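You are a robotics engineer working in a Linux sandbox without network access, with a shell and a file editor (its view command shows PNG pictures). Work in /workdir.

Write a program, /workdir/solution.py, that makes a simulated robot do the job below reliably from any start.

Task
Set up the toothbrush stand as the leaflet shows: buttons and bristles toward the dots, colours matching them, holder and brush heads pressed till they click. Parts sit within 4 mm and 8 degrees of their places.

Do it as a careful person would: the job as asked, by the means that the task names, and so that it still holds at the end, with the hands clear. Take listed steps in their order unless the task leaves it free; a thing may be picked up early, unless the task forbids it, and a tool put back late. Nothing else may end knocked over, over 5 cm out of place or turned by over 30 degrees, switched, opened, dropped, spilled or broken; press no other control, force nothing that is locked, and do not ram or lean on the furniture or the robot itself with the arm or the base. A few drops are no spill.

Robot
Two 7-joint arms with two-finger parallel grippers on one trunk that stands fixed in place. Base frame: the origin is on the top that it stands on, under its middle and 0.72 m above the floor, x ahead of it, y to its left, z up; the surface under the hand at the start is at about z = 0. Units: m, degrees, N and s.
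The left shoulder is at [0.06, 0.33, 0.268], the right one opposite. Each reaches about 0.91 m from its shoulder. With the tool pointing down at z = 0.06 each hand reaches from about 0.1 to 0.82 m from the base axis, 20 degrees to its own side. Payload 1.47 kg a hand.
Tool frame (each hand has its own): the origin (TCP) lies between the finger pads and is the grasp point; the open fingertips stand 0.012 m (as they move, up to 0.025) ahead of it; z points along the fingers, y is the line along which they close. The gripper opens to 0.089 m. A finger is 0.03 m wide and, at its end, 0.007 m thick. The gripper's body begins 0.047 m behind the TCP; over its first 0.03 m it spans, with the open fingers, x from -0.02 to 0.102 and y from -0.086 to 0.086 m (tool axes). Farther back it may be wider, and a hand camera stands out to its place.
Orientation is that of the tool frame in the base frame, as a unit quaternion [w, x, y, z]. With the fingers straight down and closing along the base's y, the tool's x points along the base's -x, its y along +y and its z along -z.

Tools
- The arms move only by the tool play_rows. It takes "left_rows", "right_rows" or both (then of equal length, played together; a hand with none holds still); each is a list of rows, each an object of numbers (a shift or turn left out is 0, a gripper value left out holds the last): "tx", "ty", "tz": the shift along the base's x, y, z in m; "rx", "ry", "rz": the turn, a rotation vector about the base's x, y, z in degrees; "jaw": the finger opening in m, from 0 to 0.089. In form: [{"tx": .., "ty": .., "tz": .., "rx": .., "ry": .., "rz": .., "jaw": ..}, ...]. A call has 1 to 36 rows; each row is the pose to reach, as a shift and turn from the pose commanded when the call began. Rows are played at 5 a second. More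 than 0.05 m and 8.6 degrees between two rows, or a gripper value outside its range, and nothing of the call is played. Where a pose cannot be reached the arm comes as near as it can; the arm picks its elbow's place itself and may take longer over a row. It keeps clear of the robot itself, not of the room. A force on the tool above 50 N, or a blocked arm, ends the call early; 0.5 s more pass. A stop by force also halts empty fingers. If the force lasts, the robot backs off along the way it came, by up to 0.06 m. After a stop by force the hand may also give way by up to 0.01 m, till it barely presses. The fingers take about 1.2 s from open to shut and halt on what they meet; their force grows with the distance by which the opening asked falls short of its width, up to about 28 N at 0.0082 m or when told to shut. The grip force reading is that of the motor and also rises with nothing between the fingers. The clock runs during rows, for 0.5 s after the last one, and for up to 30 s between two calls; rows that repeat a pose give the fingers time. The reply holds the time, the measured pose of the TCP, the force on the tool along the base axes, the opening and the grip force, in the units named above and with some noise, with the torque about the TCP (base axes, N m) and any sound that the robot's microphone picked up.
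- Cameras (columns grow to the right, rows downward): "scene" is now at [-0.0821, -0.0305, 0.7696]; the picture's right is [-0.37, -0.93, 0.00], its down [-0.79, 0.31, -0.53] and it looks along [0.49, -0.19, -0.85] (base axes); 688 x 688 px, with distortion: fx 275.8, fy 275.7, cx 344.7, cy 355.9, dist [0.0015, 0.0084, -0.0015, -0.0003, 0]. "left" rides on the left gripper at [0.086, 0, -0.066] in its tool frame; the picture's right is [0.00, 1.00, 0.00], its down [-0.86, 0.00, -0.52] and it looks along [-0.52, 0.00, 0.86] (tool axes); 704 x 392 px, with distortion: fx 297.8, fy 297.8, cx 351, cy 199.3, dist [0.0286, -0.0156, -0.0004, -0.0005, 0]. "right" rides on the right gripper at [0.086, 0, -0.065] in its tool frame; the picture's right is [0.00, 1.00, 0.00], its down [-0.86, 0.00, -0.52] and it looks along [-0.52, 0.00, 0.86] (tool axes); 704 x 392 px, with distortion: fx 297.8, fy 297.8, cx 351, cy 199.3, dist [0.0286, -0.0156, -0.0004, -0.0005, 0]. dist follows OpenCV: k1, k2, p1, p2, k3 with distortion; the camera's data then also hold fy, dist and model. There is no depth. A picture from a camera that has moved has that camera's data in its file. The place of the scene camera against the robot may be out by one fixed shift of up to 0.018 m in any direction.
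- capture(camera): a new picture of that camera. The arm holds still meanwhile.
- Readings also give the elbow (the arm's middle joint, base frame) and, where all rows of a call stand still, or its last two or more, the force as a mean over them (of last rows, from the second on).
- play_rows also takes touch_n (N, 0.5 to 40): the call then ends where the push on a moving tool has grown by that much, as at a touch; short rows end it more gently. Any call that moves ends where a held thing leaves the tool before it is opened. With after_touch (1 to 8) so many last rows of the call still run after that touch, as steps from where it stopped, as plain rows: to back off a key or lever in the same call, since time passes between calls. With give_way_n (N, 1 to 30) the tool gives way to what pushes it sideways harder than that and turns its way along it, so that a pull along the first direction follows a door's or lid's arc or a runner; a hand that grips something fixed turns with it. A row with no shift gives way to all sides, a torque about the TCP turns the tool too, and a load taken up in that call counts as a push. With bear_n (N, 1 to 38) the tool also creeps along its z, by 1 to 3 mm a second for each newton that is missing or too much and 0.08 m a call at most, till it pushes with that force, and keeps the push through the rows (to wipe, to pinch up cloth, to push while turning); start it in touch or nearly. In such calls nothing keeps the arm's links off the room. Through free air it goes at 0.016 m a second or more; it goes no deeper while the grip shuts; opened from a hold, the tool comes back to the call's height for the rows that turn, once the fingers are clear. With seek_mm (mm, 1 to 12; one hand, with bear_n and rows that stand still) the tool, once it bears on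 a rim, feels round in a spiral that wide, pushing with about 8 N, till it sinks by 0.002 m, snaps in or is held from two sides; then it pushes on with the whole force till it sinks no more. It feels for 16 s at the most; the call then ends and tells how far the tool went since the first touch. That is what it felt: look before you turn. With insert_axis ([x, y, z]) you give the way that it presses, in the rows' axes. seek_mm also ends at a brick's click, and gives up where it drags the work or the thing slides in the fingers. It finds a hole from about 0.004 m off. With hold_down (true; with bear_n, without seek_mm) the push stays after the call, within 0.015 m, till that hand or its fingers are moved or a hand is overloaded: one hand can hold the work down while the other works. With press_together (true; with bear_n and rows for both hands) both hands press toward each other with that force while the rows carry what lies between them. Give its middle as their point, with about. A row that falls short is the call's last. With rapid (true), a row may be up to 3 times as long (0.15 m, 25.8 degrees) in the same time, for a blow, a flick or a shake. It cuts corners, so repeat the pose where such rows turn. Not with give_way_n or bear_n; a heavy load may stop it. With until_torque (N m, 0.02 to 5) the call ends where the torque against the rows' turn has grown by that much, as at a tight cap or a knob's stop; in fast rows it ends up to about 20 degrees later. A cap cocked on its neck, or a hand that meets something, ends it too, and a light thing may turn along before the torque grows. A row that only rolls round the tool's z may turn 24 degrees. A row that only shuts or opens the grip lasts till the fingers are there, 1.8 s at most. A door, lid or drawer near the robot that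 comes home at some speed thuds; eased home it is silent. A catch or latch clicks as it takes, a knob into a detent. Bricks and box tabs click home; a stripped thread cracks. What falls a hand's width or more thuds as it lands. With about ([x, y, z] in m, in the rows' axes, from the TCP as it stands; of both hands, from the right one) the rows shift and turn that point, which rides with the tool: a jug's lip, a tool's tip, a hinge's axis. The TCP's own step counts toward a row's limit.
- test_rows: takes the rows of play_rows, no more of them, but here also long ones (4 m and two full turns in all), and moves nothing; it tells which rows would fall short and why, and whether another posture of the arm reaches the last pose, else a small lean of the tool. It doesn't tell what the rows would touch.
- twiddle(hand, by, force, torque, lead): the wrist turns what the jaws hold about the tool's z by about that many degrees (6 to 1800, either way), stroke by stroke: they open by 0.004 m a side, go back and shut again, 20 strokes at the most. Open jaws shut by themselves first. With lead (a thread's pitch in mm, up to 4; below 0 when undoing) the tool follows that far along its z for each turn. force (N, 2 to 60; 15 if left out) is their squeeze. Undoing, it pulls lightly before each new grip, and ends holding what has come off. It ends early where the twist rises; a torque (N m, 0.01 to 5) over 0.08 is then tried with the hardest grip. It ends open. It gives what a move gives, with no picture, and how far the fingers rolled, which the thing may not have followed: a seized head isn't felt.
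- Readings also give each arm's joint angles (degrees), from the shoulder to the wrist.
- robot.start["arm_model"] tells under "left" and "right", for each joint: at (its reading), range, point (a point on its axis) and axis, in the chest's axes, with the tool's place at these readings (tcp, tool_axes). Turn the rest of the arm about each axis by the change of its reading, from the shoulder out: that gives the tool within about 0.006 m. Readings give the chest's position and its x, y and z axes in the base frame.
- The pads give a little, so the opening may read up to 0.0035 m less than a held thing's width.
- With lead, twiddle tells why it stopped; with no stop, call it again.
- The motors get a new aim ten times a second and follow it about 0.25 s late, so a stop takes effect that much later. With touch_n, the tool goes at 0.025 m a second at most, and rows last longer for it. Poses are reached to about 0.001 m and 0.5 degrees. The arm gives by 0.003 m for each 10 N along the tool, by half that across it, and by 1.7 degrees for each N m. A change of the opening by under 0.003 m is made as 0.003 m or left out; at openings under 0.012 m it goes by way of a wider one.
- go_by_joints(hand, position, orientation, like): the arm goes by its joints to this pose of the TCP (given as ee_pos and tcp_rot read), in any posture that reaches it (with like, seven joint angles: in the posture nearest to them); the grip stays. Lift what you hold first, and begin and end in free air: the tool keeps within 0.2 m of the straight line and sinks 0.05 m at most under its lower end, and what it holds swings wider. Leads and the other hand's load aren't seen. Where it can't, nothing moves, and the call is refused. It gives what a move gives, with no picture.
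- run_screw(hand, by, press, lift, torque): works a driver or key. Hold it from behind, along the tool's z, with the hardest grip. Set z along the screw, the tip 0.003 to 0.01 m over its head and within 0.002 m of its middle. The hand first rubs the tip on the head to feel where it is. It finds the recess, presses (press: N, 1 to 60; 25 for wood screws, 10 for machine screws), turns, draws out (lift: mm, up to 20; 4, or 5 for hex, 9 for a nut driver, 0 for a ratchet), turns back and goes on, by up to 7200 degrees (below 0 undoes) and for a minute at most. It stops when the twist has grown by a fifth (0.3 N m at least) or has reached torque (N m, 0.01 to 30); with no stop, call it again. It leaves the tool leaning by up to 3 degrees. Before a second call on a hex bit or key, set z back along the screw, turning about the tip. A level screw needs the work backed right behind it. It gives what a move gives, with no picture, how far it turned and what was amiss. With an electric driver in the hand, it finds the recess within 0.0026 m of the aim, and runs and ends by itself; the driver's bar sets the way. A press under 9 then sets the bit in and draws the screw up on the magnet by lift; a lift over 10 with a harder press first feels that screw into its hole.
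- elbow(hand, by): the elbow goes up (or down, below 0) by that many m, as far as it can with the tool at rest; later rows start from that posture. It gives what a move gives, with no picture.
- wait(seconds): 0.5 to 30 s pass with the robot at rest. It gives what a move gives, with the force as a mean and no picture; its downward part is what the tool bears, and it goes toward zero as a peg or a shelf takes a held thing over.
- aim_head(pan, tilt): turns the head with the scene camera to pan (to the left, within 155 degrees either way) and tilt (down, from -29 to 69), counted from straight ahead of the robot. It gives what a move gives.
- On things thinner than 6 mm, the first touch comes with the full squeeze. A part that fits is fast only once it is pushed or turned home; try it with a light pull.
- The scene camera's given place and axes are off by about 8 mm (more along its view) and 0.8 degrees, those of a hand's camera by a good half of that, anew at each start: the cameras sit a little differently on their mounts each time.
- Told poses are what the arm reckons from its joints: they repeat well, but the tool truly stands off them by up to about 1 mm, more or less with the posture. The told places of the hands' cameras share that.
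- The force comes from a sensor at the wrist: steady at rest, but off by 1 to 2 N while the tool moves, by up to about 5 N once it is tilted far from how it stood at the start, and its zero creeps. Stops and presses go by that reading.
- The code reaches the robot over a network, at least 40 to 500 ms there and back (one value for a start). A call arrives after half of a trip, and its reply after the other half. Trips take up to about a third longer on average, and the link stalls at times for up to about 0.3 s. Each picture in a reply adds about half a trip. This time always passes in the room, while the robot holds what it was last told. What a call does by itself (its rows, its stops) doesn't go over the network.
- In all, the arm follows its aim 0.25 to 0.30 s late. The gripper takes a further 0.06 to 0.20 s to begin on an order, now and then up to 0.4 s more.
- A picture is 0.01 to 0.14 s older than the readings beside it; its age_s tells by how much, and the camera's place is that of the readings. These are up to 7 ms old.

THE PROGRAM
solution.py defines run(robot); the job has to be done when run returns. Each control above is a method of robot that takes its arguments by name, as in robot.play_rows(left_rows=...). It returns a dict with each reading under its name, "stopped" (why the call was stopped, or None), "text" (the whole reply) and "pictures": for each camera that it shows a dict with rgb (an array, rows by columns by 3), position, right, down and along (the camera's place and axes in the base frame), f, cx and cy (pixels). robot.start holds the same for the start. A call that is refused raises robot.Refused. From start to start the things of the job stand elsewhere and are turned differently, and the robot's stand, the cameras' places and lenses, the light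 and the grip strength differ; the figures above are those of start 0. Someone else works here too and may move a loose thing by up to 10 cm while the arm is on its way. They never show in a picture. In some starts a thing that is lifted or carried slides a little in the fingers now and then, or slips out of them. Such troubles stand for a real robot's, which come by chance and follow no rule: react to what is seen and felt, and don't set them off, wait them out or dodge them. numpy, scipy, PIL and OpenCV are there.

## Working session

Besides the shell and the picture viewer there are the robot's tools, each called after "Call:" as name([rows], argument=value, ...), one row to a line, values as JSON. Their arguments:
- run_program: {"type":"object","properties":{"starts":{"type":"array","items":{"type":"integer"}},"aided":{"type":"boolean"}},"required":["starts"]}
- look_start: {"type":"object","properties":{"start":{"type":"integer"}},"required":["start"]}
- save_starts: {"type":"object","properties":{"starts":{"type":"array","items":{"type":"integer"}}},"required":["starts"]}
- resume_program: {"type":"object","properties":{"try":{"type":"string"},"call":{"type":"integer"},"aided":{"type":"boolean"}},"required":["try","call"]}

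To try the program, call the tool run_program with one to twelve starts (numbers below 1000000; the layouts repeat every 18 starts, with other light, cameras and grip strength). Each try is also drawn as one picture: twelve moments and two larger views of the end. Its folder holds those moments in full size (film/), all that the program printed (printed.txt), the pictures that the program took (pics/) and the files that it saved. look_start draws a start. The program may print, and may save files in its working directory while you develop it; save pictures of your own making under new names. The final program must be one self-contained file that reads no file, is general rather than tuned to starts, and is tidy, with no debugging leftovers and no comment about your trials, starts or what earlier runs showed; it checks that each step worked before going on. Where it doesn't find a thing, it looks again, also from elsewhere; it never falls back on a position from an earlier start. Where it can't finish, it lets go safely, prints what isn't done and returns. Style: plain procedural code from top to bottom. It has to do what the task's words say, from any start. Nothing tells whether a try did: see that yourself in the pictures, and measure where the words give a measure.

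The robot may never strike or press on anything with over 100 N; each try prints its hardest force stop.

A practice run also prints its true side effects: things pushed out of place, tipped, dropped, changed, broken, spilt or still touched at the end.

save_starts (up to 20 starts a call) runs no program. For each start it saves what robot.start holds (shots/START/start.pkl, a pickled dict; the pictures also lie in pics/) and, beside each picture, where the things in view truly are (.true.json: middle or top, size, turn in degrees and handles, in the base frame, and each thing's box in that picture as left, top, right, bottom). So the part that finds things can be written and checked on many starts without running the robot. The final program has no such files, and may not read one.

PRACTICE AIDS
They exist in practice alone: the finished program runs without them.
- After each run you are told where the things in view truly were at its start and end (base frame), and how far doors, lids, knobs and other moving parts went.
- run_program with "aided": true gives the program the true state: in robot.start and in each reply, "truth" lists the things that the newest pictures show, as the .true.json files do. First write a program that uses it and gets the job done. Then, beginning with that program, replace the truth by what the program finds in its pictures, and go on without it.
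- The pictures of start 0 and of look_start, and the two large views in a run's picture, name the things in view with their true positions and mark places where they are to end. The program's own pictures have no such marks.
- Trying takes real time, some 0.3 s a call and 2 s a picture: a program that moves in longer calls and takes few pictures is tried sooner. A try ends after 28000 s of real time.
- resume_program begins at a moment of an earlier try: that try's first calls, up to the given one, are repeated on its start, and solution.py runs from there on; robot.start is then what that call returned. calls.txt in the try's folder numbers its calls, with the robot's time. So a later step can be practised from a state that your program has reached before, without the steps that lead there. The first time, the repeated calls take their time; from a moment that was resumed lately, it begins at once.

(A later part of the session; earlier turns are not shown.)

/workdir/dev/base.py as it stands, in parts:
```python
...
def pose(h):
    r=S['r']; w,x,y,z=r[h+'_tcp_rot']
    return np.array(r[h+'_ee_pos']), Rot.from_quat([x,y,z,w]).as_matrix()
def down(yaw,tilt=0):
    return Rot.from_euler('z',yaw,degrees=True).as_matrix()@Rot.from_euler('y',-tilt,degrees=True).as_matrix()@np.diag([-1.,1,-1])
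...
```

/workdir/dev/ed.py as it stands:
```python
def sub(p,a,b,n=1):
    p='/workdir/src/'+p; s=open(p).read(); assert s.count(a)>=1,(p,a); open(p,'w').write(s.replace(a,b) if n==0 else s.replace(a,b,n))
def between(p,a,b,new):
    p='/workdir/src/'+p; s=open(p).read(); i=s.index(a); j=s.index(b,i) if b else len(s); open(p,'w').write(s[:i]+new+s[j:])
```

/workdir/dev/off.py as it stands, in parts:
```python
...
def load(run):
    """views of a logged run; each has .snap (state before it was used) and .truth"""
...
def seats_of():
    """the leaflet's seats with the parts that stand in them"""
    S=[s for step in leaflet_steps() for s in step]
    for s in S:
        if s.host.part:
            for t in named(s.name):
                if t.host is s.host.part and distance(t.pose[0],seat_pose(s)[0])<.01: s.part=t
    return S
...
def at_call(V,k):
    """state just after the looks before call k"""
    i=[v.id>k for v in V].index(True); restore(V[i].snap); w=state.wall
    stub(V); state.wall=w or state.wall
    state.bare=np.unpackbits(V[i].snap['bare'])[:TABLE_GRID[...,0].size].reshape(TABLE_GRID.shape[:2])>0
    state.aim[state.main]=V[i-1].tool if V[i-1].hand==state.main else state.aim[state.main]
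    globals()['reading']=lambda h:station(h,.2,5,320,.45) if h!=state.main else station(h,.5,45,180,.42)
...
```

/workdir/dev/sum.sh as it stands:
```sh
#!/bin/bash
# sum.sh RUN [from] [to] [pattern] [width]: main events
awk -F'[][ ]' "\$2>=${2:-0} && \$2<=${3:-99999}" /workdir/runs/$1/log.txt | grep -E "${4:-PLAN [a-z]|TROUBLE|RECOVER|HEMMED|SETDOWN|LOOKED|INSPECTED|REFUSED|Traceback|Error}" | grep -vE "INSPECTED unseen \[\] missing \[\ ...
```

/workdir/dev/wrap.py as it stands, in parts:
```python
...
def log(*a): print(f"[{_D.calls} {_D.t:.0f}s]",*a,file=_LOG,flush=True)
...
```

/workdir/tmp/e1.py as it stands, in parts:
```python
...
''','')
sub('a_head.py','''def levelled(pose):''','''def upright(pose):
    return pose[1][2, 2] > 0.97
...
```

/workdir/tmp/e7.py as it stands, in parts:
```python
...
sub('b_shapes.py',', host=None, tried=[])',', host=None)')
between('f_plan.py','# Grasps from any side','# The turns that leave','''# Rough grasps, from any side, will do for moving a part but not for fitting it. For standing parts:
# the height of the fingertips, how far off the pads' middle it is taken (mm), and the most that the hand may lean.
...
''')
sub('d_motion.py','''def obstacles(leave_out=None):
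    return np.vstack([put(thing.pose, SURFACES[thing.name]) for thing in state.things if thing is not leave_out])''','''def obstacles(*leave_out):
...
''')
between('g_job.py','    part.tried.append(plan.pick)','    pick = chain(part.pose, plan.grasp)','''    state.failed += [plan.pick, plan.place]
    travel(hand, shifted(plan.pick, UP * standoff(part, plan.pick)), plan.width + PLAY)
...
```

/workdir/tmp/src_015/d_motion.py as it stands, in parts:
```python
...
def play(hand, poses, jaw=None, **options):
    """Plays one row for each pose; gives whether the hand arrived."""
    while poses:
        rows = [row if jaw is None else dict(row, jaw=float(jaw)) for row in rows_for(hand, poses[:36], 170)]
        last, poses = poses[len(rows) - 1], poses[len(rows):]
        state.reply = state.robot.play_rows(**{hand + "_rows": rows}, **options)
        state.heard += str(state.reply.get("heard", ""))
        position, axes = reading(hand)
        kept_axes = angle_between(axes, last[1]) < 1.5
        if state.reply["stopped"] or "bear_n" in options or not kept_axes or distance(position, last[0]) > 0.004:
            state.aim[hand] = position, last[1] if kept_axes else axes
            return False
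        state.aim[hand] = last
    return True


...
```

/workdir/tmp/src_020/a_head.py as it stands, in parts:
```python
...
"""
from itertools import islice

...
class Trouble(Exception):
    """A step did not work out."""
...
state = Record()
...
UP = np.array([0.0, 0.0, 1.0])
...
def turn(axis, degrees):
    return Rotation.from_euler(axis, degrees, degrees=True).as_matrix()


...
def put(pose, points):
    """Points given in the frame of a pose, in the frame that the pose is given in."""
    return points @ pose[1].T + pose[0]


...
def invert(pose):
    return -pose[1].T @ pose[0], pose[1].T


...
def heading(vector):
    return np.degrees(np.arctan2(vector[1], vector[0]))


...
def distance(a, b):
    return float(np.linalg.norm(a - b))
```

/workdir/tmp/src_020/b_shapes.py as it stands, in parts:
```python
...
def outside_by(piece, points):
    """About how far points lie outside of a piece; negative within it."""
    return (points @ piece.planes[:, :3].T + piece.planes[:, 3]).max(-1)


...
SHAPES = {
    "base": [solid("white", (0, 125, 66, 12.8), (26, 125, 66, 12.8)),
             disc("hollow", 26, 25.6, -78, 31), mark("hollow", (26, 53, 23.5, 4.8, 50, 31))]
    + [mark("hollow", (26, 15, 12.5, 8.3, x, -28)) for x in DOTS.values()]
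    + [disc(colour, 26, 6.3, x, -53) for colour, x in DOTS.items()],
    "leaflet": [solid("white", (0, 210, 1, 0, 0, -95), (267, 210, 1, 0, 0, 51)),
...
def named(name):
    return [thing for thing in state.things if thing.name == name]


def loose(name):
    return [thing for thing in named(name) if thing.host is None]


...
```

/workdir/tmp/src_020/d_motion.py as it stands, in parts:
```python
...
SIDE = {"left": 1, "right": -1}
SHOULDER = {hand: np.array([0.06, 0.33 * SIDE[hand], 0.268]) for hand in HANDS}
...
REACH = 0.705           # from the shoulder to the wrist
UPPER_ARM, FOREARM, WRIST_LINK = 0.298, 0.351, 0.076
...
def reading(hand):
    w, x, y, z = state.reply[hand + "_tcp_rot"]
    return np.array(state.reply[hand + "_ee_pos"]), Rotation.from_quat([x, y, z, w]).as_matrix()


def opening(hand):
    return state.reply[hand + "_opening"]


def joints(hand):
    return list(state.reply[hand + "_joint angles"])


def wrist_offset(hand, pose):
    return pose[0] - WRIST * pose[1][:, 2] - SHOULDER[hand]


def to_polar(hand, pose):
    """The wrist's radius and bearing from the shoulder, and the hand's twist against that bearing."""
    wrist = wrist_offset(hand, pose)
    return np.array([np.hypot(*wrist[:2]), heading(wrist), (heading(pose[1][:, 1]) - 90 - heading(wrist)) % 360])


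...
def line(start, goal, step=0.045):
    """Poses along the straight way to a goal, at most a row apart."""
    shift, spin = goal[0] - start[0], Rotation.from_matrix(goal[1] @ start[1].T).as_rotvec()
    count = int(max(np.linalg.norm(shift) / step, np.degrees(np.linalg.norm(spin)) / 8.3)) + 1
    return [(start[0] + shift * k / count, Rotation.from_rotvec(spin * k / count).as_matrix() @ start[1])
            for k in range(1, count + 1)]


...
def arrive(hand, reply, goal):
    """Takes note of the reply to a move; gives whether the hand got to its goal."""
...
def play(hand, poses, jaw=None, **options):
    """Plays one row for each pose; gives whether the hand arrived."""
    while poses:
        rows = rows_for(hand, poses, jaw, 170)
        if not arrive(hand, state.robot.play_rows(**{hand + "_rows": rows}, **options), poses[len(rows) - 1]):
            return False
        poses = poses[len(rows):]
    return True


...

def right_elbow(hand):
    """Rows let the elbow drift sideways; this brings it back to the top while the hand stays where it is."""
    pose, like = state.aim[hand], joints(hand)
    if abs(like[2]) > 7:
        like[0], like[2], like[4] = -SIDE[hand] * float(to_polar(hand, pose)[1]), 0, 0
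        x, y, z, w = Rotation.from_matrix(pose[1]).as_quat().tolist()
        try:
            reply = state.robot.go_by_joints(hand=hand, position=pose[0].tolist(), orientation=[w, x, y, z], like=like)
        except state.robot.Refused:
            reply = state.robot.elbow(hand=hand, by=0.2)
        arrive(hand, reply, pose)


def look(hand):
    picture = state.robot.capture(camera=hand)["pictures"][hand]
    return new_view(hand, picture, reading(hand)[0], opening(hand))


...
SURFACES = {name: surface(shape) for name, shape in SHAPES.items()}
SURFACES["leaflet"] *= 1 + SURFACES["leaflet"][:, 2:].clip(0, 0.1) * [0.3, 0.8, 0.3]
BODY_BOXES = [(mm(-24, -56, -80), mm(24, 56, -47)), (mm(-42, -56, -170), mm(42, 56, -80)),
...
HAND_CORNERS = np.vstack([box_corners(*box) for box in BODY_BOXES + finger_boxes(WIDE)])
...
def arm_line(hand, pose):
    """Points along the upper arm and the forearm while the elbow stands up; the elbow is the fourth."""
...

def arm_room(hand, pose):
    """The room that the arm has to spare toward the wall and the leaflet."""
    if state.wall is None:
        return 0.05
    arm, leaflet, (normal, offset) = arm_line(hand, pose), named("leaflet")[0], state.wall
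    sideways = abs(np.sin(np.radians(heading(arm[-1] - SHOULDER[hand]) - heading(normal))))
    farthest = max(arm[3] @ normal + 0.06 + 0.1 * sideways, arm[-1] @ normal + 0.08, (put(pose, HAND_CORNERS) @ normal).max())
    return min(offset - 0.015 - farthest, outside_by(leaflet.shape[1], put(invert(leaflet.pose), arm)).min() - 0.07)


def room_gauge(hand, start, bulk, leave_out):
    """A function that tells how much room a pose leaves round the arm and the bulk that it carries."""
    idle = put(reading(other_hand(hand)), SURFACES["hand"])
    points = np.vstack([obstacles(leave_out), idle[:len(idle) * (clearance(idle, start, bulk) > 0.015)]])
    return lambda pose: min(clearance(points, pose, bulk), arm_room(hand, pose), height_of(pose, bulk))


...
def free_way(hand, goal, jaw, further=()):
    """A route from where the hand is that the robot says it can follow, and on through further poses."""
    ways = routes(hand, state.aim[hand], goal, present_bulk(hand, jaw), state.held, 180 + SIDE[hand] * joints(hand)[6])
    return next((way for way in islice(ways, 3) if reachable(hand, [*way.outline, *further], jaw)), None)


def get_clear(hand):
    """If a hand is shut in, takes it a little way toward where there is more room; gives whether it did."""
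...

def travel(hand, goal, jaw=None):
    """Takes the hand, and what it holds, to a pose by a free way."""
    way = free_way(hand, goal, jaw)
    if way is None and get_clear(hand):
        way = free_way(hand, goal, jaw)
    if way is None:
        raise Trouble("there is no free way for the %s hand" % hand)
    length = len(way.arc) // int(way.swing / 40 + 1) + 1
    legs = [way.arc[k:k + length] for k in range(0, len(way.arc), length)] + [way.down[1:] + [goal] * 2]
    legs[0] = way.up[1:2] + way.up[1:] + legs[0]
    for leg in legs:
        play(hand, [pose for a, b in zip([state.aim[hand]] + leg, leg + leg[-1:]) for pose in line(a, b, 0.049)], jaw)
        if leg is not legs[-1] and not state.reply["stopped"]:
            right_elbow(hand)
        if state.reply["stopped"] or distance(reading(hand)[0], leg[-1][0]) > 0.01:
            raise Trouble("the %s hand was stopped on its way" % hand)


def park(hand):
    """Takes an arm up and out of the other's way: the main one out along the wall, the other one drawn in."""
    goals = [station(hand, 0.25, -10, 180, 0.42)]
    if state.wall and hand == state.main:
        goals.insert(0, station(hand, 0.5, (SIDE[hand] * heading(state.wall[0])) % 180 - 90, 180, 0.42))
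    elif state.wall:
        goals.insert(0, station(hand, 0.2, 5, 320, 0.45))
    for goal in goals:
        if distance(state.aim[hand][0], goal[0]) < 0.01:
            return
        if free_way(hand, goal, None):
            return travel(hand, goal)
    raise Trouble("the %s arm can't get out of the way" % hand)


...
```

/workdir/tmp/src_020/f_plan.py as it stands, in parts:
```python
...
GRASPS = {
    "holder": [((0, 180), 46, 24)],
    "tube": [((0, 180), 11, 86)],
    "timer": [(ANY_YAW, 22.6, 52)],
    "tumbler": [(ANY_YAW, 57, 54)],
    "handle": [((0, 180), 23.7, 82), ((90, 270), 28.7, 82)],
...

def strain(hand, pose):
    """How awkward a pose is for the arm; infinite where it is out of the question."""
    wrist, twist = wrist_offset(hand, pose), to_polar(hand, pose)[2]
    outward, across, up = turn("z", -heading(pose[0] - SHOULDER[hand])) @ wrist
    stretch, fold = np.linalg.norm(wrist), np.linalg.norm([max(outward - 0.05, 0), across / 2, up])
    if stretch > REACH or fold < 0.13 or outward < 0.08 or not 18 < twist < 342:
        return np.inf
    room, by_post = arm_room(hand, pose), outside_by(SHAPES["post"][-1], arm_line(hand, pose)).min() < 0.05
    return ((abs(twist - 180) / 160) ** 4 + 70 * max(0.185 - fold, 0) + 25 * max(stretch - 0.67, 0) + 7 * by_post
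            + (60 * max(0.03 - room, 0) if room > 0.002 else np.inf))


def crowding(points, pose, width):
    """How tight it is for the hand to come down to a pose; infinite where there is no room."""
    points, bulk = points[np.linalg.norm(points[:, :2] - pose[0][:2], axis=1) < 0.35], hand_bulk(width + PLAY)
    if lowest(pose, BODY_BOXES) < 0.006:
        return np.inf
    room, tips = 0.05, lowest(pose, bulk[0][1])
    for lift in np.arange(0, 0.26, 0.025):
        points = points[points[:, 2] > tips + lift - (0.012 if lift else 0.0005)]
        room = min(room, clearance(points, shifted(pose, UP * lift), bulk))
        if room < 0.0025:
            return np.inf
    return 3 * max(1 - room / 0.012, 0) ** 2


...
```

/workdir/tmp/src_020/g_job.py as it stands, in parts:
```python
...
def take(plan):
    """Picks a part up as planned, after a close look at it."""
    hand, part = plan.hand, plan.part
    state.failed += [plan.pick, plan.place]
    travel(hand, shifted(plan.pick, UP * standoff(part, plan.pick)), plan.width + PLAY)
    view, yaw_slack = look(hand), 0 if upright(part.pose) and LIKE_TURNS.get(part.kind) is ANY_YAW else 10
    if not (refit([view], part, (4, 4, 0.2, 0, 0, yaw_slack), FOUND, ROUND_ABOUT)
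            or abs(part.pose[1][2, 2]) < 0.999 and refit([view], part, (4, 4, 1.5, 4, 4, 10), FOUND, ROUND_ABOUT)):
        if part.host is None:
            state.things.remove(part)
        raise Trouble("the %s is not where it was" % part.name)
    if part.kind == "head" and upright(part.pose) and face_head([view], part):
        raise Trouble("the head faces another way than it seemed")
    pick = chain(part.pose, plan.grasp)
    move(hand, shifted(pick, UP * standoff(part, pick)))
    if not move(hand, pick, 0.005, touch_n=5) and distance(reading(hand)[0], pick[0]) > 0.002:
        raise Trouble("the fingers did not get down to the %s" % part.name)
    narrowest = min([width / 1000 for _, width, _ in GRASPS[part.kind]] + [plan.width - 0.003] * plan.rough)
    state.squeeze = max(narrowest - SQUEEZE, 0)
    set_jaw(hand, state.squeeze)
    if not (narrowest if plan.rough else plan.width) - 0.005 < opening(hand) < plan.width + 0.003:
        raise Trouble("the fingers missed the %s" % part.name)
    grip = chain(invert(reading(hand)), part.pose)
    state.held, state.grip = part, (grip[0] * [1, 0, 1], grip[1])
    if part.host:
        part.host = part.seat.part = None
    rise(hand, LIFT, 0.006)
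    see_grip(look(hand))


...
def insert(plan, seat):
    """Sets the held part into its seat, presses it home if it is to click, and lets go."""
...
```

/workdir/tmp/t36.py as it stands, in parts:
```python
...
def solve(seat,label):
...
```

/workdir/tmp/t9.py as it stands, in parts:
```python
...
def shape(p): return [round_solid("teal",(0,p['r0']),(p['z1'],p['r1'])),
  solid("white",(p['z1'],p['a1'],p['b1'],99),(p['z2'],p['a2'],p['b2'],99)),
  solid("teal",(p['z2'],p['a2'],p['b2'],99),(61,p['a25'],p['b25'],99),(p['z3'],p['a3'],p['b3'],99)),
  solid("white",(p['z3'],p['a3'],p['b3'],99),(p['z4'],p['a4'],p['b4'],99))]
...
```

```bash
cd /workdir; cat dev/ed.py; grep -n "^def " src/b_shapes.py src/c_vision.py; grep -n "def corners" -A4 src/*.py; grep -n "def outside_by" -A4 src/*.py; grep -n "def loose" -A4 src/*.py; f(){ awk -F'[][ ]' "\$2>=$2 && \$2<=$3" runs/$1/log.txt | grep -v "fit " | sed "s/  */ /g; s/\[ /[/g" | cut -c1-190; }; f 020_start33 830 843; bash dev/sum.sh 020_start28 | grep -i "timer\|TROUBLE" | head -40
```

```text
def sub(p,a,b,n=1):
    p='/workdir/src/'+p; s=open(p).read(); assert s.count(a)>=1,(p,a); open(p,'w').write(s.replace(a,b) if n==0 else s.replace(a,b,n))
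def between(p,a,b,new):
    p='/workdir/src/'+p; s=open(p).read(); i=s.index(a); j=s.index(b,i) if b else len(s); open(p,'w').write(s[:i]+new+s[j:])
src/b_shapes.py:3:def rounded(z, a, b, r, x=0, y=0, bulge=1):
src/b_shapes.py:10:def solid(colours, *sections):
src/b_shapes.py:17:def round_solid(colours, *sections):
src/b_shapes.py:22:def mark(colours, section, facing=LEVEL):
src/b_shapes.py:27:def disc(colours, z, r, x=0, y=0):
src/b_shapes.py:31:def solids(shape):
src/b_shapes.py:35:def outside_by(piece, points):
src/b_shapes.py:40:def corners(thing):
src/b_shapes.py:83:def new_thing(name, pose):
src/b_shapes.py:87:def named(name):
src/b_shapes.py:91:def loose(name):
src/b_shapes.py:95:def middle(thing):
src/b_shapes.py:99:def resting(name, side, leans=np.arange(-12, 12.1, 0.5)):
src/b_shapes.py:107:def on_side(*rolls):
src/b_shapes.py:117:def fallen_poses(name):
src/b_shapes.py:121:def leaning_poses(name):
src/b_shapes.py:125:def box_corners(low, high):
src/b_shapes.py:129:def fingertip(opening):
src/b_shapes.py:134:def finger_boxes(opening):
src/c_vision.py:17:def hue_tables():
src/c_vision.py:31:def table_colour(rgb):
src/c_vision.py:38:def likeness(view, pixels, colours):
src/c_vision.py:53:def camera_pose(view):
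src/c_vision.py:57:def project(view, points):
src/c_vision.py:70:def sample(image, places):
src/c_vision.py:75:def new_view(hand, picture, position, opening):
src/c_vision.py:90:def mask_fingers(view):
src/c_vision.py:101:def behind(piece, eye, points):
src/c_vision.py:109:def in_the_way(view, thing):
src/c_vision.py:128:def in_sight(view, thing, points):
src/c_vision.py:137:def outlines(view, thing, others):
src/c_vision.py:166:def find_edges(view, piece, spots, normals, reach):
src/c_vision.py:195:def measure(view, thing, others, reach):
src/c_vision.py:206:def lever(pose, points, rates):
src/c_vision.py:211:def robust_step(rates, miss, weight, slack, pull, scale):
src/c_vision.py:220:def riders(thing):
src/c_vision.py:225:def place(thing, pose):
src/c_vision.py:233:def fit(views, thing, slack, reaches=(6, 3, 2), axes=None):
src/c_vision.py:255:def refit(views, thing, slack, least, shifts=()):
src/c_vision.py:268:def share_in_view(view, thing):
src/c_vision.py:272:def best_views(views, thing, count):
src/c_vision.py:278:def calibrate(views, things, reaches):
src/c_vision.py:305:def colour_map(views, colours, points):
src/c_vision.py:318:def without_known(view):
src/c_vision.py:332:def level_grid(centre, radius, cell, z):
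src/c_vision.py:338:def likely_spots(views, thing, rest, centre, radius, count):
src/c_vision.py:363:def overlaps(thing):
src/c_vision.py:369:def judged(views, thing, match, handicap=0.0):
src/c_vision.py:379:def search(views, painted, name, rest, centre, radius, count):
src/c_vision.py:392:def propped(views, flat):
src/b_shapes.py:40:def corners(thing):
src/b_shapes.py-41-    return np.vstack([piece.points for piece in solids(thing.shape)])
src/b_shapes.py-42-
src/b_shapes.py-43-
src/b_shapes.py-44-DOTS = {"blue": -87, "red": -29, "yellow": 29, "purple": 87}        # each dot's place along the row
src/b_shapes.py:35:def outside_by(piece, points):
src/b_shapes.py-36-    """About how far points lie outside of a piece; negative within it."""
src/b_shapes.py-37-    return (points @ piece.planes[:, :3].T + piece.planes[:, 3]).max(-1)
src/b_shapes.py-38-
src/b_shapes.py-39-
src/b_shapes.py:91:def loose(name):
src/b_shapes.py-92-    return [thing for thing in named(name) if thing.host is None]
src/b_shapes.py-93-
src/b_shapes.py-94-
src/b_shapes.py-95-def middle(thing):
[831 1245s] PLAN blue cover 3315 right w23 cost7.8 rough pick[16 27 4 129 12] place[33 -29 4 78 12]
[831 1245s] cpu 14
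[831 1245s] TAKE blue cover [208. -260.9 0. ] y5.5 t0.0
[833 1264s] r n11 [429.6 -424.2 336.1] F [-0.2, 0.5, -0.4] jaw 37.3/0.1 [-29 -19 12 118 4 81 24] 
[834 1265s] r n1 JOINTS [429.7 -424.9 336.3] F [-0.3, 0.3, -0.1] jaw 37.3/0.2 [-17 -19 2 118 1 81 27] 
[835 1267s] r n7 [334.1 -271.8 263.9] F [-0.2, 0.4, 0.0] jaw 37.3/0.1 [-7 -41 15 145 10 76 41] 
[836 1268s] r n1 JOINTS [334.1 -272.2 263.6] F [-0.3, 0.2, -0.4] jaw 37.3/0.0 [6 -40 5 145 3 75 48] 
[837 1271s] r n10 [204.5 -257.5 69.2] F [-0.2, 0.6, 0.0] jaw 37.3/0.1 [54 -73 -64 179 -51 73 89] 
[838 1271s] look right
[839 1273s] r n3 [204.5 -257.5 69.2] F [-0.3, 0.5, 0.2] jaw 37.3/0.2 
[840 1275s] r n9 {'touch_n': 5} [204.4 -258. 39.5] F [-0.3, 0.5, 0.1] jaw 37.3/0.1 
[841 1277s] r n2 [204.4 -258. 39.6] F [-0.3, 0.4, 0.6] jaw 26.5/28.0 
[841 1277s] TROUBLE in take : the fingers missed the blue cover
[841 1277s] RECOVER
[842 1278s] r n2 [204.4 -258. 39.5] F [-0.2, 0.5, 0.2] jaw 40.0/0.1 
[843 1280s] r n9 [204.1 -257.5 99.5] F [0.0, 0.6, 0.1] jaw 40.0/0.0 [55 -78 -55 177 -43 80 90] 
[181 282s] PLAN timer 291 left w23 cost3.4 pick[11 28 8 188 30] place[32 -24 10 187 30]
[189 299s] TROUBLE in take : the fingers did not get down to the timer
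[192 303s] TROUBLE in travel : there is no free way for the left hand
[202 315s] TROUBLE in travel : there is no free way for the left hand
[217 320s] PLAN timer 204 left w23 cost4.8 pick[11 31 8 191 48] place[33 -23 10 195 48]
[223 334s] TROUBLE in take : the fingers did not get down to the timer
[227 343s] TROUBLE in travel : there is no free way for the left hand
[236 354s] TROUBLE in travel : there is no free way for the left hand
[251 360s] PLAN timer 188 left w23 cost4.9 pick[12 30 8 186 48] place[33 -23 10 205 48]
[264 385s] TROUBLE in insert : forced drop
[319 489s] PLAN timer 62 left w16 cost7.3 rough pick[27 16 3 301 -54] place[31 50 5 249 36]
[329 511s] TROUBLE in take : the fingers missed the timer
[349 538s] PLAN timer 62 left w16 cost11.3 rough pick[27 16 3 301 -54] place[31 50 5 227 36]
[357 556s] TROUBLE in take : the fingers missed the timer
[376 581s] PLAN timer 62 left w16 cost15.4 rough pick[27 16 3 301 -54] place[32 49 5 206 36]
[384 600s] TROUBLE in take : the fingers missed the timer
[403 626s] PLAN timer 62 left w16 cost19.7 rough pick[27 16 3 301 -54] place[30 44 5 101 36]
[411 644s] TROUBLE in take : the fingers missed the timer
[471 730s] PLAN timer 627 left w23 cost5.0 pick[27 14 3 257 6] place[30 43 3 239 6]
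[482 759s] SETDOWN timer [259.1 590.9 11.3] y17.0 t90.0
[508 794s] PLAN timer 129 left w23 cost6.3 pick[29 42 3 286 -54] place[30 48 7 186 36]
[520 818s] SETDOWN timer [255. 540. 0.] y-123.3 t0.0
[548 860s] PLAN timer 308 left w23 cost0.7 pick[29 47 8 100 0] place[32 -24 10 84 0]
[821 1296s] TROUBLE in take : the red ring is not where it was
[909 1429s] TROUBLE in insert : forced drop
[965 1517s] TROUBLE in insert : forced drop
```

```bash
cd /workdir; f(){ awk -F'[][ ]' "\$2>=$2 && \$2<=$3" runs/$1/log.txt | sed "s/  */ /g; s/\[ /[/g; s/the commanded pose is now the measured one//" | cut -c1-200; }; f 020_start28 181 192 | grep -v "test ("; f 020_start28 217 225; f 020_start28 251 259;  f 020_start28 319 329 | tail -12; echo == 49; bash dev/sum.sh 020_start49 | grep -i "yellow cover\|TROUBLE" | head -30
```

```text
[181 282s] PLAN timer 291 left w23 cost3.4 pick[11 28 8 188 30] place[32 -24 10 187 30]
[181 282s] TAKE timer [154.2 380.8 0. ] y1.3 t0.0
[183 291s] l n14 [354.4 412.8 229.1] F [0.0, -0.3, 0.0] jaw 36.6/0.2 [-8 -33 -7 147 -4 66 -21] 
[184 293s] l n8 [280.5 502.6 184. ] F [0.0, -0.2, 0.1] jaw 36.6/0.1 [-29 -37 -9 156 -6 60 13] 
[185 294s] l n1 JOINTS [280.6 502.5 184. ] F [0.2, -0.2, 0.1] jaw 36.6/0.1 [-35 -36 -3 156 -2 60 10] 
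[186 296s] l n8 [154.8 381.1 116.5] F [0.0, -0.1, -0.1] jaw 36.6/0.0 [-34 -41 -4 170 2 80 9] 
[187 296s] look left
[187 296s] fit timer s0.88 d[-0.2 -0.1 0.1] r[0. 0. -0.] at [154. 380.7 0. ] y1.3 t0.0
[188 298s] l n3 [154.8 381.1 116.5] F [-0.1, 0.0, -0.1] jaw 36.6/0.1 
[189 299s] l n10 {'touch_n': 5} [154.7 381.2 105. ] F [0.1, 0.1, 0.0] jaw 36.6/0.1 {'left hand out of reach, approached as far as the arm can': "row 4 (row 4: the arm would meet the robot's body; shor
[189 299s] TROUBLE in take : the fingers did not get down to the timer
[189 299s] RECOVER
[190 301s] l n2 [154.7 381.2 105. ] F [0.2, 0.1, 0.0] jaw 50.7/0.0 
[191 303s] l n8 [154.7 381.1 165. ] F [0.0, -0.2, -0.2] jaw 50.7/0.0 [-35 -47 -3 164 3 92 9] 
[192 303s] TROUBLE in travel : there is no free way for the left hand
[217 320s] PLAN timer 204 left w23 cost4.8 pick[11 31 8 191 48] place[33 -23 10 195 48]
[217 320s] TAKE timer [154. 381.5 0. ] y1.3 t0.0
[219 329s] l n13 [246.7 551.3 184. ] F [0.0, -0.1, 0.1] jaw 36.6/0.2 [-50 -34 0 155 0 59 12] 
[220 331s] l n10 [158.1 388.7 114.8] F [0.1, -0.2, -0.1] jaw 36.6/0.0 [-45 -16 -4 159 8 84 8] 
[221 331s] look left
[221 331s] fit timer s0.89 d[-0.3 0.6 0.4] r[-0. 0. 0.] at [154.2 380.7 -0. ] y1.3 t0.0
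[222 333s] l n3 [158.5 387.8 114.8] F [0.1, -0.2, -0.2] jaw 36.6/0.0 
[223 334s] l n10 {'touch_n': 5} [158.3 387.8 98.5] F [0.1, -0.1, 0.0] jaw 36.6/0.1 {'left hand out of reach, approached as far as the arm can': "row 5 (row 5: the arm would meet the robot's body; shor
[223 334s] TROUBLE in take : the fingers did not get down to the timer
[223 334s] RECOVER
[224 336s] l n2 [158.3 387.8 98.5] F [0.1, -0.2, -0.1] jaw 50.7/0.1 
[225 338s] l n9 [158. 387.4 158.6] F [0.1, 0.0, -0.4] jaw 50.7/0.0 [-47 -23 -2 156 8 94 10] 
[251 360s] PLAN timer 188 left w23 cost4.9 pick[12 30 8 186 48] place[33 -23 10 205 48]
[251 360s] TAKE timer [154. 381.5 -0. ] y1.3 t0.0
[253 368s] l n10 [287.8 521.8 184.1] F [0.0, 0.0, 0.1] jaw 36.3/0.0 [-41 -32 1 153 0 59 6] 
[254 370s] l n10 [159.3 387.4 115. ] F [0.2, 0.0, 0.1] jaw 36.3/0.1 [-38 -14 -2 158 4 84 4] 
[255 370s] look left
[255 370s] fit timer s0.84 d[-0.4 0.6 0.3] r[-0. 0. 0.] at [154. 380.7 0.1] y1.3 t0.0
[255 370s] fit timer s0.83 d[-0.5 0.6 0.4] r[-0. 0. 0.] at [154. 380.7 0.1] y1.3 t0.0
[255 370s] fit timer s0.83 d[-2.3 -2.3 2.4] r[-0. 0. 0.] at [154.1 380.7 0.1] y1.3 t0.0
[255 370s] fit timer s0.84 d[1.4 3.5 -1.7] r[-0. 0. 0.] at [154. 380.7 0.1] y1.3 t0.0
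[255 370s] fit timer s0.84 d[-2.4 3.4 2.5] r[0. 0. 0.] at [154. 380.7 0.1] y1.3 t0.0
[255 370s] fit timer s0.84 d[1.5 -2.2 -1.8] r[-0. 0. 0.] at [154. 380.7 0.1] y1.3 t0.0
[256 372s] l n3 [159.7 386.4 115. ] F [0.0, 0.3, 0.0] jaw 36.3/0.1 
[257 374s] l n10 {'touch_n': 5} [159.7 386.8 78. ] F [0.1, 0.2, -0.1] jaw 36.3/0.0 
[258 376s] l n2 [159.7 386.8 78. ] F [0.2, 0.2, 0.0] jaw 22.9/22.7 
[259 378s] l n8 [159.5 386.4 108.4] F [-0.1, 0.1, -0.4] jaw 22.9/23.0 [-38 -14 -2 158 5 83 4] 
[321 498s] l n13 [457. 383.7 204.5] F [-0.2, -0.2, -0.2] jaw 30.3/0.0 [-32 -12 24 133 6 59 29] 
[322 500s] l n1 JOINTS [457.2 384. 204.9] F [-0.3, -0.3, -0.2] jaw 30.3/0.1 [-9 -12 2 133 0 58 33] 
[323 502s] l n8 [342.1 205.4 184.9] F [0.0, -0.2, 0.1] jaw 30.3/0.1 [-3 -33 25 152 15 60 108] 
[324 503s] l n1 JOINTS [342.4 205.5 184.4] F [-0.4, -0.3, -0.1] jaw 30.3/0.1 [14 -30 9 152 5 58 117] 
[325 506s] l n11 [317.7 405.4 62.4] F [0.0, -0.4, -0.1] jaw 30.3/0.0 [-7 3 26 156 -54 66 160] 
[326 506s] look left
[326 506s] fit timer s0.90 d[-0.1 0.4 -0.1] r[-0.1 -0. 0.1] at [312.1 452.3 11.3] y-25.4 t89.6
[327 507s] l n3 [317.7 405.4 62.4] F [0.0, -0.4, -0.2] jaw 30.3/0.0 
[328 510s] l n9 {'touch_n': 5} [318.2 404.9 28.1] F [0.0, -0.3, -0.1] jaw 30.3/0.1 
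[329 511s] l n2 [318.1 404.9 28. ] F [-0.1, -0.3, -0.2] jaw 22.9/27.1 
[329 511s] TROUBLE in take : the fingers missed the timer
[329 511s] RECOVER
== 49
[378 704s] TROUBLE in insert : forced drop
[449 844s] TROUBLE in insert : forced drop
[520 981s] TROUBLE in take : the blue ring is not where it was
[700 1308s] TROUBLE in insert : forced drop
[918 1734s] PLAN yellow cover 4 None
[925 1752s] PLAN yellow cover 1 None
[934 1752s] PLAN yellow cover 616 right w23 cost3.8 rough pick[44 94 4 107 0] place[44 -2 4 159 0]
[948 1793s] TROUBLE in take : the fingers missed the yellow cover
[956 1807s] TROUBLE in travel : there is no free way for the right hand
[957 1807s] TROUBLE in travel : there is no free way for the right hand
[958 1807s] TROUBLE in travel : there is no free way for the right hand
[962 1807s] TROUBLE in travel : there is no free way for the right hand
[966 1807s] TROUBLE in travel : there is no free way for the right hand
[977 1832s] TROUBLE in travel : there is no free way for the left hand
[978 1832s] TROUBLE in travel : there is no free way for the left hand
[979 1832s] TROUBLE in travel : there is no free way for the left hand
[980 1832s] TROUBLE in travel : there is no free way for the left hand
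[981 1832s] TROUBLE in travel : there is no free way for the left hand
[1004 1864s] PLAN yellow cover 15 None
[1004 1864s] PLAN yellow cover 5 None
[1013 1864s] PLAN yellow cover 616 right w23 cost7.8 rough pick[44 93 4 107 0] place[47 2 4 159 0]
[1027 1930s] TROUBLE in take : the fingers missed the yellow cover
[1035 1943s] TROUBLE in travel : there is no free way for the right hand
[1036 1943s] TROUBLE in travel : there is no free way for the right hand
[1037 1943s] TROUBLE in travel : there is no free way for the right hand
[1041 1943s] TROUBLE in travel : there is no free way for the right hand
[1045 1943s] TROUBLE in travel : there is no free way for the right hand
[1056 1969s] TROUBLE in travel : there is no free way for the left hand
[1057 1969s] TROUBLE in travel : there is no free way for the left hand
[1058 1969s] TROUBLE in travel : there is no free way for the left hand
```

```bash
cd /workdir; sed -n 44,142p src/b_shapes.py
```

```text
DOTS = {"blue": -87, "red": -29, "yellow": 29, "purple": 87}        # each dot's place along the row

SHAPES = {
    "base": [solid("white", (0, 125, 66, 12.8), (26, 125, 66, 12.8)),
             disc("hollow", 26, 25.6, -78, 31), mark("hollow", (26, 53, 23.5, 4.8, 50, 31))]
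    + [mark("hollow", (26, 15, 12.5, 8.3, x, -28)) for x in DOTS.values()]
    + [disc(colour, 26, 6.3, x, -53) for colour, x in DOTS.items()],
    "leaflet": [solid("white", (0, 210, 1, 0, 0, -95), (267, 210, 1, 0, 0, 51)),
                solid("", (3, 205, 90, 0), (255, 205, 1, 0, 0, 51))],
    "post": [round_solid("", (0, 52), (75, 52)), solid("", (60, 95, 32, 9, -50), (105, 95, 32, 9, -50)),
             solid("", (105, 35, 25, 9, -45), (700, 40, 25, 9, -70))],
    "pedestal": [round_solid("", (0, 64), (12, 64)), round_solid("", (12, 58), (330, 58)),
                 solid("", (10, 30, 30, 9, -70), (60, 30, 30, 9, -70))],
    "hand": [solid("", (-320, 70, 70, 30), (-100, 95, 75, 30, 30), (-44, 80, 90, 30, 45), (30, 25, 65, 9))],
    "rack": [solid("wood", (0, 104.4, 49.5, 1), (8, 104.4, 49.5, 1))]
    + [solid("", (8, 2, 2, 2, x, y), (14, 2, 2, 2, x, y)) for x in (-84, -28, 28, 84) for y in (-30, 30)],
    "holder": [solid("green", (0, 52.5, 23, 6), (36, 52.5, 23, 6)),
               disc("hollow", 36, 15.2, -22), disc("hollow", 36, 12.1, 28)],
    "tube": [round_solid("teal", (0, 13.9), (21.9, 14.2)),
             solid("white", (21.9, 13.3, 14.3, 99), (39.6, 14.3, 12.5, 99)),
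             solid("teal", (39.6, 14.3, 12.5, 99), (61, 16, 10.1, 99), (84.6, 18, 6.1, 99)),
             solid("white", (84.6, 18, 6.1, 99), (112.3, 20.6, 0.7, 99))],
    "timer": [round_solid("orange", (0, 11.3), (11.8, 11.3)), round_solid("", (11.8, 8), (63.2, 8)),
              round_solid("orange", (63.2, 11.3), (74, 11.3), (75, 10.3))],
    "tumbler": [round_solid("green", (0, 24.3), (74.8, 29.1)), disc("hollow", 74.8, 26)],
    "handle": [solid("white", *[(z, 14.6 * size, 12.1 * size, 99, 0, 0, 1.5)
                                for z, size in ((0, 0.86), (3.5, 1), (76, 1), (101, 0.93), (115, 0.735))]),
               round_solid("any", (115, 2.1), (139.3, 2.1), (140, 1.4)),
               mark("hollow", (12, 6.5, 27, 0, 0, 57), turn("x", 90))],
    "head": [round_solid("white", (0, 7.45), (14.8, 6.55), (38, 3.35)), round_solid("white", (38, 3.35), (47.5, 2.7)),
             solid("white", (47.5, 5.4, 2.1, 1.2, 0, 1.7), (67, 5.4, 2.1, 1.2, 0, 1.7), (68, 4.6, 1.3, 0.8, 0, 1.7)),
             solid("teal blue white", (49.2, 4.2, 5.2, 0.5, 0, -5.6), (64.9, 4.2, 5.2, 0.5, 0, -5.6))],
}
for hue in DOTS:
    SHAPES[hue + " ring"] = [round_solid(hue, (0, 9.1), (8.1, 9.1)), disc("hollow", 8.1, 3.3)]
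    SHAPES[hue + " cover"] = [solid(hue, (0, 8.2, 10.05, 3), (24.5, 8.2, 10.05, 3), (25.4, 7.3, 9.2, 3)),
                              mark("hollow", (0, 7, 8.8, 2), turn("x", 180))]


def new_thing(name, pose):
    return Record(name=name, kind=name.split()[-1], shape=SHAPES[name], pose=pose, host=None)


def named(name):
    return [thing for thing in state.things if thing.name == name]


def loose(name):
    return [thing for thing in named(name) if thing.host is None]


def middle(thing):
    return put(thing.pose, (corners(thing).min(0) + corners(thing).max(0)) / 2)


def resting(name, side, leans=np.arange(-12, 12.1, 0.5)):
    """How a thing comes to lie, centred on the origin, when it falls on one of its sides."""
    points = corners(new_thing(name, STANDING))
    centre = (points.min(0) + points.max(0)) / 2
    axes = min([turn("y", lean) @ side for lean in leans], key=lambda axes: -((points - centre) @ axes[2]).min())
    return -axes @ centre - UP * ((points - centre) @ axes[2]).min(), axes


def on_side(*rolls):
    return [turn("y", 90) @ turn("z", roll) for roll in rolls]


UPSIDE_DOWN = [turn("y", 180)]
SIDES = {"holder": on_side(0, 90, 180, 270) + UPSIDE_DOWN, "tube": on_side(90), "timer": on_side(0),
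         "tumbler": on_side(0) + UPSIDE_DOWN, "handle": on_side(0, 90, 180, 270), "head": on_side(0, 90, 180, 270),
         "ring": on_side(0), "cover": on_side(0, 90) + UPSIDE_DOWN}


def fallen_poses(name):
    return [resting(name, side) for side in SIDES.get(name.split()[-1], [])]


def leaning_poses(name):
    return [resting(name, rest[1], [lean]) for rest in fallen_poses(name) if abs(rest[1][2, 2]) < 0.5 for lean in (-50, -25, 30)]


def box_corners(low, high):
    return np.array([[x, y, z] for x in (low[0], high[0]) for y in (low[1], high[1]) for z in (low[2], high[2])])


def fingertip(opening):
    """How far the fingertips stand ahead of the TCP: the fingers ride on a linkage."""
    return np.sqrt(0.055 ** 2 - (opening / 2 - 0.009) ** 2) - 0.030


def finger_boxes(opening):
    """Boxes (low corner, high corner) in the tool frame round both fingers and their links."""
    tip, pad = fingertip(opening), opening / 2
    boxes = []
    for half, outer, start, end in mm((15.5, 7, 17, 0), (15.5, 12.5, 40, 17), (17, 21, 50, 38), (17, 42, 75, 50)):
        boxes.append((np.array([-half, pad, tip - start]), np.array([half, pad + outer, tip - end])))
        boxes.append((np.array([-half, -pad - outer, tip - start]), np.array([half, -pad, tip - end])))
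    return boxes
```

```bash
cd /workdir; grep -h "REFUSED" runs/01[789]_*/log.txt runs/020_*/log.txt | sed 's/^[^R]*//' | cut -c1-110 | sed 's/[0-9.]\+/#/g' | sort | uniq -c | sort -rn | head; grep -h "JOINTS" runs/020_*/log.txt | wc -l; grep -B1 "missed the yellow" runs/020_start49/log.txt | cut -c1-120
cat > tmp/e21.py <<'E'
exec(open('/workdir/dev/ed.py').read())
sub('a_head.py','from itertools import islice','from itertools import groupby, islice')
between('d_motion.py','def right_elbow(hand):','def look(hand):','''def go_by_joints(hand, pose):
    """Goes to a pose nearby, in the posture that has the elbow at the top; gives whether the hand arrived."""
    like = joints(hand)
    like[0], like[2], like[4] = -SIDE[hand] * float(to_polar(hand, pose)[1]), 0, like[4] - like[2]
    x, y, z, w = Rotation.from_matrix(pose[1]).as_quat().tolist()
    try:
        reply = state.robot.go_by_joints(hand=hand, position=pose[0].tolist(), orientation=[w, x, y, z], like=like)
    except state.robot.Refused:
        return False
    return arrive(hand, reply, pose)


''')
between('d_motion.py','def arm_room(hand, pose):','def room_gauge(','''def forearm_room(arm):
    """The room between the lower end of the forearm and the table with the parts on it."""
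    if arm[-1][2] > 0.275:
        return 0.05
    tops = np.array([thing.pose[0] + thing.pose[1][:, 2] * LENGTHS[thing.name] for thing in state.things if thing.kind in GRASPS])
    gaps = arm[-4:, None] - tops.reshape(-1, 3)
    gaps[..., 2] = gaps[..., 2].clip(0)
    return np.linalg.norm(gaps, axis=-1).min(initial=arm[-1][2] + 0.01) - 0.07


def arm_room(hand, pose):
    """The room that the arm has to spare toward the wall, the leaflet and the things under it."""
    if state.wall is None:
        return 0.05
    arm, leaflet, (normal, offset) = arm_line(hand, pose), named("leaflet")[0], state.wall
    sideways = abs(np.sin(np.radians(heading(arm[-1] - SHOULDER[hand]) - heading(normal))))
    farthest = max(arm[3] @ normal + 0.06 + 0.1 * sideways, arm[-1] @ normal + 0.08, (put(pose, HAND_CORNERS) @ normal).max())
    beside_leaflet = outside_by(leaflet.shape[1], put(invert(leaflet.pose), arm)).min() - 0.07
    return min(offset - 0.015 - farthest, beside_leaflet, forearm_room(arm))


def elbow_at_risk(hand, pose):
    """Rows may swivel the elbow far to the side; tells whether it could then meet the wall."""
    if state.wall is None or state.wall[1] - SHOULDER[hand] @ state.wall[0] > UPPER_ARM + 0.075:
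        return False
    arm = arm_line(hand, pose) - SHOULDER[hand]
    swivels = Rotation.from_rotvec(np.outer(np.linspace(-60, 60, 9), arm[-1] / np.linalg.norm(arm[-1])), degrees=True)
    return bool(((SHOULDER[hand] + swivels.apply(arm[3])) @ state.wall[0]).max() > state.wall[1] - 0.075)


''')
sub('d_motion.py','''SURFACES["leaflet"] *= 1''','''LENGTHS = {name: points[:, 2].max() for name, points in SURFACES.items()}
SURFACES["leaflet"] *= 1''')
between('d_motion.py','def travel(hand, goal, jaw=None):','def park(hand):','''def follow(hand, poses, jaw):
    """Goes through poses by rows, but by the joints where rows would put the elbow at risk."""
    for at_risk, stretch in groupby(poses, lambda pose: elbow_at_risk(hand, pose)):
        stretch = list(stretch)
        if at_risk and not all(go_by_joints(hand, pose) for pose in stretch):
            return
        play(hand, stretch * (not at_risk) + stretch[-1:], jaw)
        if state.reply["stopped"] or distance(reading(hand)[0], stretch[-1][0]) > 0.01:
            return


def travel(hand, goal, jaw=None):
    """Takes the hand, and what it holds, to a pose by a free way. Between its legs the elbow is brought up again."""
    way = free_way(hand, goal, jaw)
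    if way is None and get_clear(hand):
        way = free_way(hand, goal, jaw)
    if way is None:
        raise Trouble("there is no free way for the %s hand" % hand)
    length = len(way.arc) // int(way.swing / 40 + 1) + 1
    legs = [way.arc[k:k + length] for k in range(0, len(way.arc), length)] + [way.down[1:] + [goal] * 2]
    legs[0] = way.up[1:2] + way.up[1:] + legs[0]
    for leg in legs:
        follow(hand, [pose for a, b in zip([state.aim[hand]] + leg, leg) for pose in line(a, b, 0.049)], jaw)
        if leg is not legs[-1] and not state.reply["stopped"] and abs(joints(hand)[2]) > 7:
            go_by_joints(hand, state.aim[hand])
        if state.reply["stopped"] or distance(reading(hand)[0], leg[-1][0]) > 0.01:
            raise Trouble("the %s hand was stopped on its way" % hand)


''')
between('f_plan.py','def strain(hand, pose):','def crowding(','''def strain(hand, pose):
    """How awkward a pose is for the arm; infinite where it is out of the question."""
    wrist, twist = wrist_offset(hand, pose), to_polar(hand, pose)[2]
    outward, across, up = turn("z", -heading(pose[0] - SHOULDER[hand])) @ wrist
    stretch, fold = np.linalg.norm(wrist), np.linalg.norm([max(outward - 0.05, 0), across / 2, up])
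    if stretch > REACH or fold < 0.13 or outward < 0.08 or not 18 < twist < 342:
        return np.inf
    arm, room, side_view = arm_line(hand, pose), arm_room(hand, pose), np.array([-UP, turn("z", heading(wrist))[:, 0]])
    bent_back = heading(side_view @ pose[1][:, 2]) - heading(side_view @ (arm[-1] - arm[3]))
    if room < 0.002 or bent_back > 44:
        return np.inf
    return ((abs(twist - 180) / 160) ** 4 + 70 * max(0.185 - fold, 0) + 25 * max(stretch - 0.67, 0)
            + 60 * max(0.03 - room, 0) + max(bent_back - 30, 0) / 7 + 2 * elbow_at_risk(hand, pose)
            + 7 * (outside_by(SHAPES["post"][-1], arm).min() < 0.05))


''')
sub('g_job.py','''    if not (narrowest if plan.rough else plan.width) - 0.005 < opening(hand) < plan.width + 0.003:
''','''    least, most = (narrowest, plan.width + 0.006) if plan.rough else (plan.width, plan.width)
    if not least - 0.005 < opening(hand) < most + 0.003:
''')
E
python tmp/e21.py; grep -n "right_elbow" src/*.py dev/*.py | head; cat tmp/t36.py
```

```text
      2 REFUSED go_by_joints it found no way there; nothing moved
1354
[948 1793s]   r n2  [ 32.8 108.4  38.3] F [-0.1, -0.1, 0.6] jaw 26.4/27.5   
[948 1793s] TROUBLE in take : the fingers missed the yellow cover
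--
[1027 1930s]   r n2  [ 32.6 108.3  38.2] F [0.0, -0.3, 0.5] jaw 26.4/28.0   
[1027 1930s] TROUBLE in take : the fingers missed the yellow cover
--
[1103 2067s]   l n2  [ 30.1 113.7  40.1] F [-0.3, -0.5, 0.3] jaw 26.0/27.7   
[1103 2067s] TROUBLE in take : the fingers missed the yellow cover
"""offline: from recorded drop states, let the planner bring the loose parts of the step to their seats"""
import sys,time; sys.path.insert(0,'dev')
from off import *
def solve(seat,label):
    t=time.time(); out=[]; ok=False; moves=0
    for k in range(6):
        parts=loose(seat.name); r=direct_plan(seat,7 if moves==0 else np.inf)
        if r: ok=True; out.append(f'direct {r.hand[0]} {r.cost:.0f}'); r.part.pose=seat_pose(seat); seat.part=r.part; r.part.host=seat.host.part; break
        moves+=1; r=helping_plan(seat,moves>1)
        if r: out.append(f"{r.hand[0]}{'' if r.part in parts else ' '+r.part.name} {r.cost:.0f} w{r.width*1000:.0f} {pol(r.hand,r.pick)[[0,1,3,4]]}>{pol(r.hand,r.place)[[0,1,3,4]]}{'S' if upright(r.goal) else 'L'}"); r.part.pose=r.goal; r.part.host=None
        elif moves>1: break
    print(label,'OK ' if ok else 'BAD',seat.name,' | '.join(out).replace('  ',' ').replace('[ ','['),f'{time.time()-t:.0f}s',flush=True)
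if __name__=='__main__':
  for a in sys.argv[1:]:
    s,k,name=a.split(':'); name=name.replace('_',' '); V=load(os.environ.get('R','018')+'_start'+s); k=int(k); at_call(V,k)
    if os.environ.get('REFIND'):
        W=[v for v in V if v.id<=k][-3:]; state.things=[t for t in state.things if t not in loose(name)]
        find_things(W,W[0].tool[0]*[1,1,0],.45,True,SURE)
    for seat in seats_of():
        if seat.name==name and not seat.part and loose(name): solve(seat,a)
```

```bash
cd /workdir; cat > tmp/t42.py <<'E'
"""offline: all fallen/hard parts' states of a run, planner only"""
import sys,re; sys.path.insert(0,'tmp'); sys.path.insert(0,'dev')
import t36; from off import *
for run in sys.argv[1:]:
    V=load(run); seen=set()
    for l in open(f'runs/{run}/log.txt'):
        m=re.match(r'\[(\d+) \d+s\] RELAY\? ([a-z ]+) \[',l)
        if m and m[2] not in seen:
            seen.add(m[2]); k=int(m[1]); name=m[2]
            try: at_call(V,k)
            except ValueError: continue
            state.failed=[]
            for seat in seats_of():
                if seat.name==name and not seat.part and loose(name) and (seat.host.part): t36.solve(seat,f'{run[9:]}:{k}'); break
E
(python tmp/t42.py 020_start{24,28,33,34,37,38} > tmp/o1.txt 2>&1 &  python tmp/t42.py 020_start{40,41,43,44,48,49} > tmp/o2.txt 2>&1; wait); cat tmp/o1.txt tmp/o2.txt | cut -c1-200
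```

```text
24:170 OK  timer l 6 w23 [14  8 180 18]>[31 41 206 18]L | l 7 w23 [34 44 44 30]>[40 48 107 -60]S | direct l 0 9s
28:96 OK  handle direct l 0 1s
28:281 OK  timer l tumbler 1 w57 [23 21 186  0]>[50 46 180  0]S | l 6 w23 [27 23 232 30]>[30 44 294 -60]S | direct l 0 21s
28:281 OK  tumbler direct l 0 0s
28:780 OK  red ring l 5 w18 [32 15 219 30]>[33 33 95 -60]S | direct l 0 2s
28:981 OK  purple ring l tumbler 0 w57 [40 -3 168  0]>[35 31 165  0]S | direct l 1 33s
33:131 OK  holder direct r 4 0s
33:268 OK  timer r 7 w75 [47 -21 93 15]>[52 -43 125 15]L | r 5 w23 [49 -46 230 -54]>[53 -44 237 36]S | direct r 0 8s
33:829 OK  blue cover direct r 5 0s
34:130 BAD holder l tumbler 1 w57 [35 -31 183  0]>[39 47 180  0]S 38s
34:130 OK  handle direct l 0 0s
34:130 OK  tumbler direct l 0 0s
37:167 OK  holder direct l 3 0s
37:453 OK  handle l 2 w24 [31 -63 127  0]>[46 -77 246  0]S | direct l 5 8s
37:1005 OK  head l 12 w15 [26 -12 220 -16]>[32 20 312 -16]L | l 6 w11 [31 24 75 -62]>[29 23 87 30]S | direct l 2 11s
38:153 OK  holder direct l 4 0s
40:687 OK  red cover l 6 w20 [37 22 326 -60]>[38 38 291 30]S | direct l 0 2s
41:755 OK  head r 10 w68 [14 41 191 15]>[33 -36 204 15]L | r 8 w11 [34 -37 278 32]>[32 -36 277 -60]S | direct r 2 9s
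44:95 OK  holder direct r 6 0s
44:102 OK  handle direct r 0 1s
44:506 OK  blue ring r 6 w18 [37 27 218  6]>[51 -19 298  6]L | r 5 w18 [51 -19 286 30]>[50 -15 255 -60]S | direct r 0 5s
44:820 OK  head r 7 w68 [19 48 205 15]>[33 -42 205 15]L | r 7 w11 [34 -42 279 32]>[38 -36 20 -60]S | direct r 2 10s
44:940 OK  blue cover r 8 w16 [12 138 330 -24]>[33 -47 302 -24]S | direct r 0 13s
48:330 OK  tumbler r 5 w53 [48 -1 199  2]>[52 -30 301  2]L | r 5 w57 [50 -26 286 27]>[53 -42 267 -60]S | direct r 1 13s
48:514 OK  handle r 3 w29 [38 -12 223  6]>[49 -30 180  6]L | r 5 w29 [49 -30 180 -30]>[52 -28 231 60]S | direct r 0 10s
49:481 OK  blue ring direct r 4 2s
49:822 OK  blue cover r 4 w20 [52 68 253 12]>[46  2 191 12]S | direct r 0 8s
49:925 OK  yellow cover direct r 1 1s
```

```bash
cd /workdir; cat > tmp/e22.py <<'E'
exec(open('/workdir/dev/ed.py').read())
sub('d_motion.py','''        if not arrive(hand, state.robot.play_rows(**{hand + "_rows": rows}, **options), poses[len(rows) - 1]):
            return False
''','''        try:
            reply = state.robot.play_rows(**{hand + "_rows": rows}, **options)
        except state.robot.Refused as refusal:
            raise Trouble("a move was refused: %s" % refusal) from None
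        if not arrive(hand, reply, poses[len(rows) - 1]):
            return False
''')
E
python tmp/e22.py; bash dev/build.sh dev; cp -r src tmp/src_021
```

```text
1957 solution.py
```

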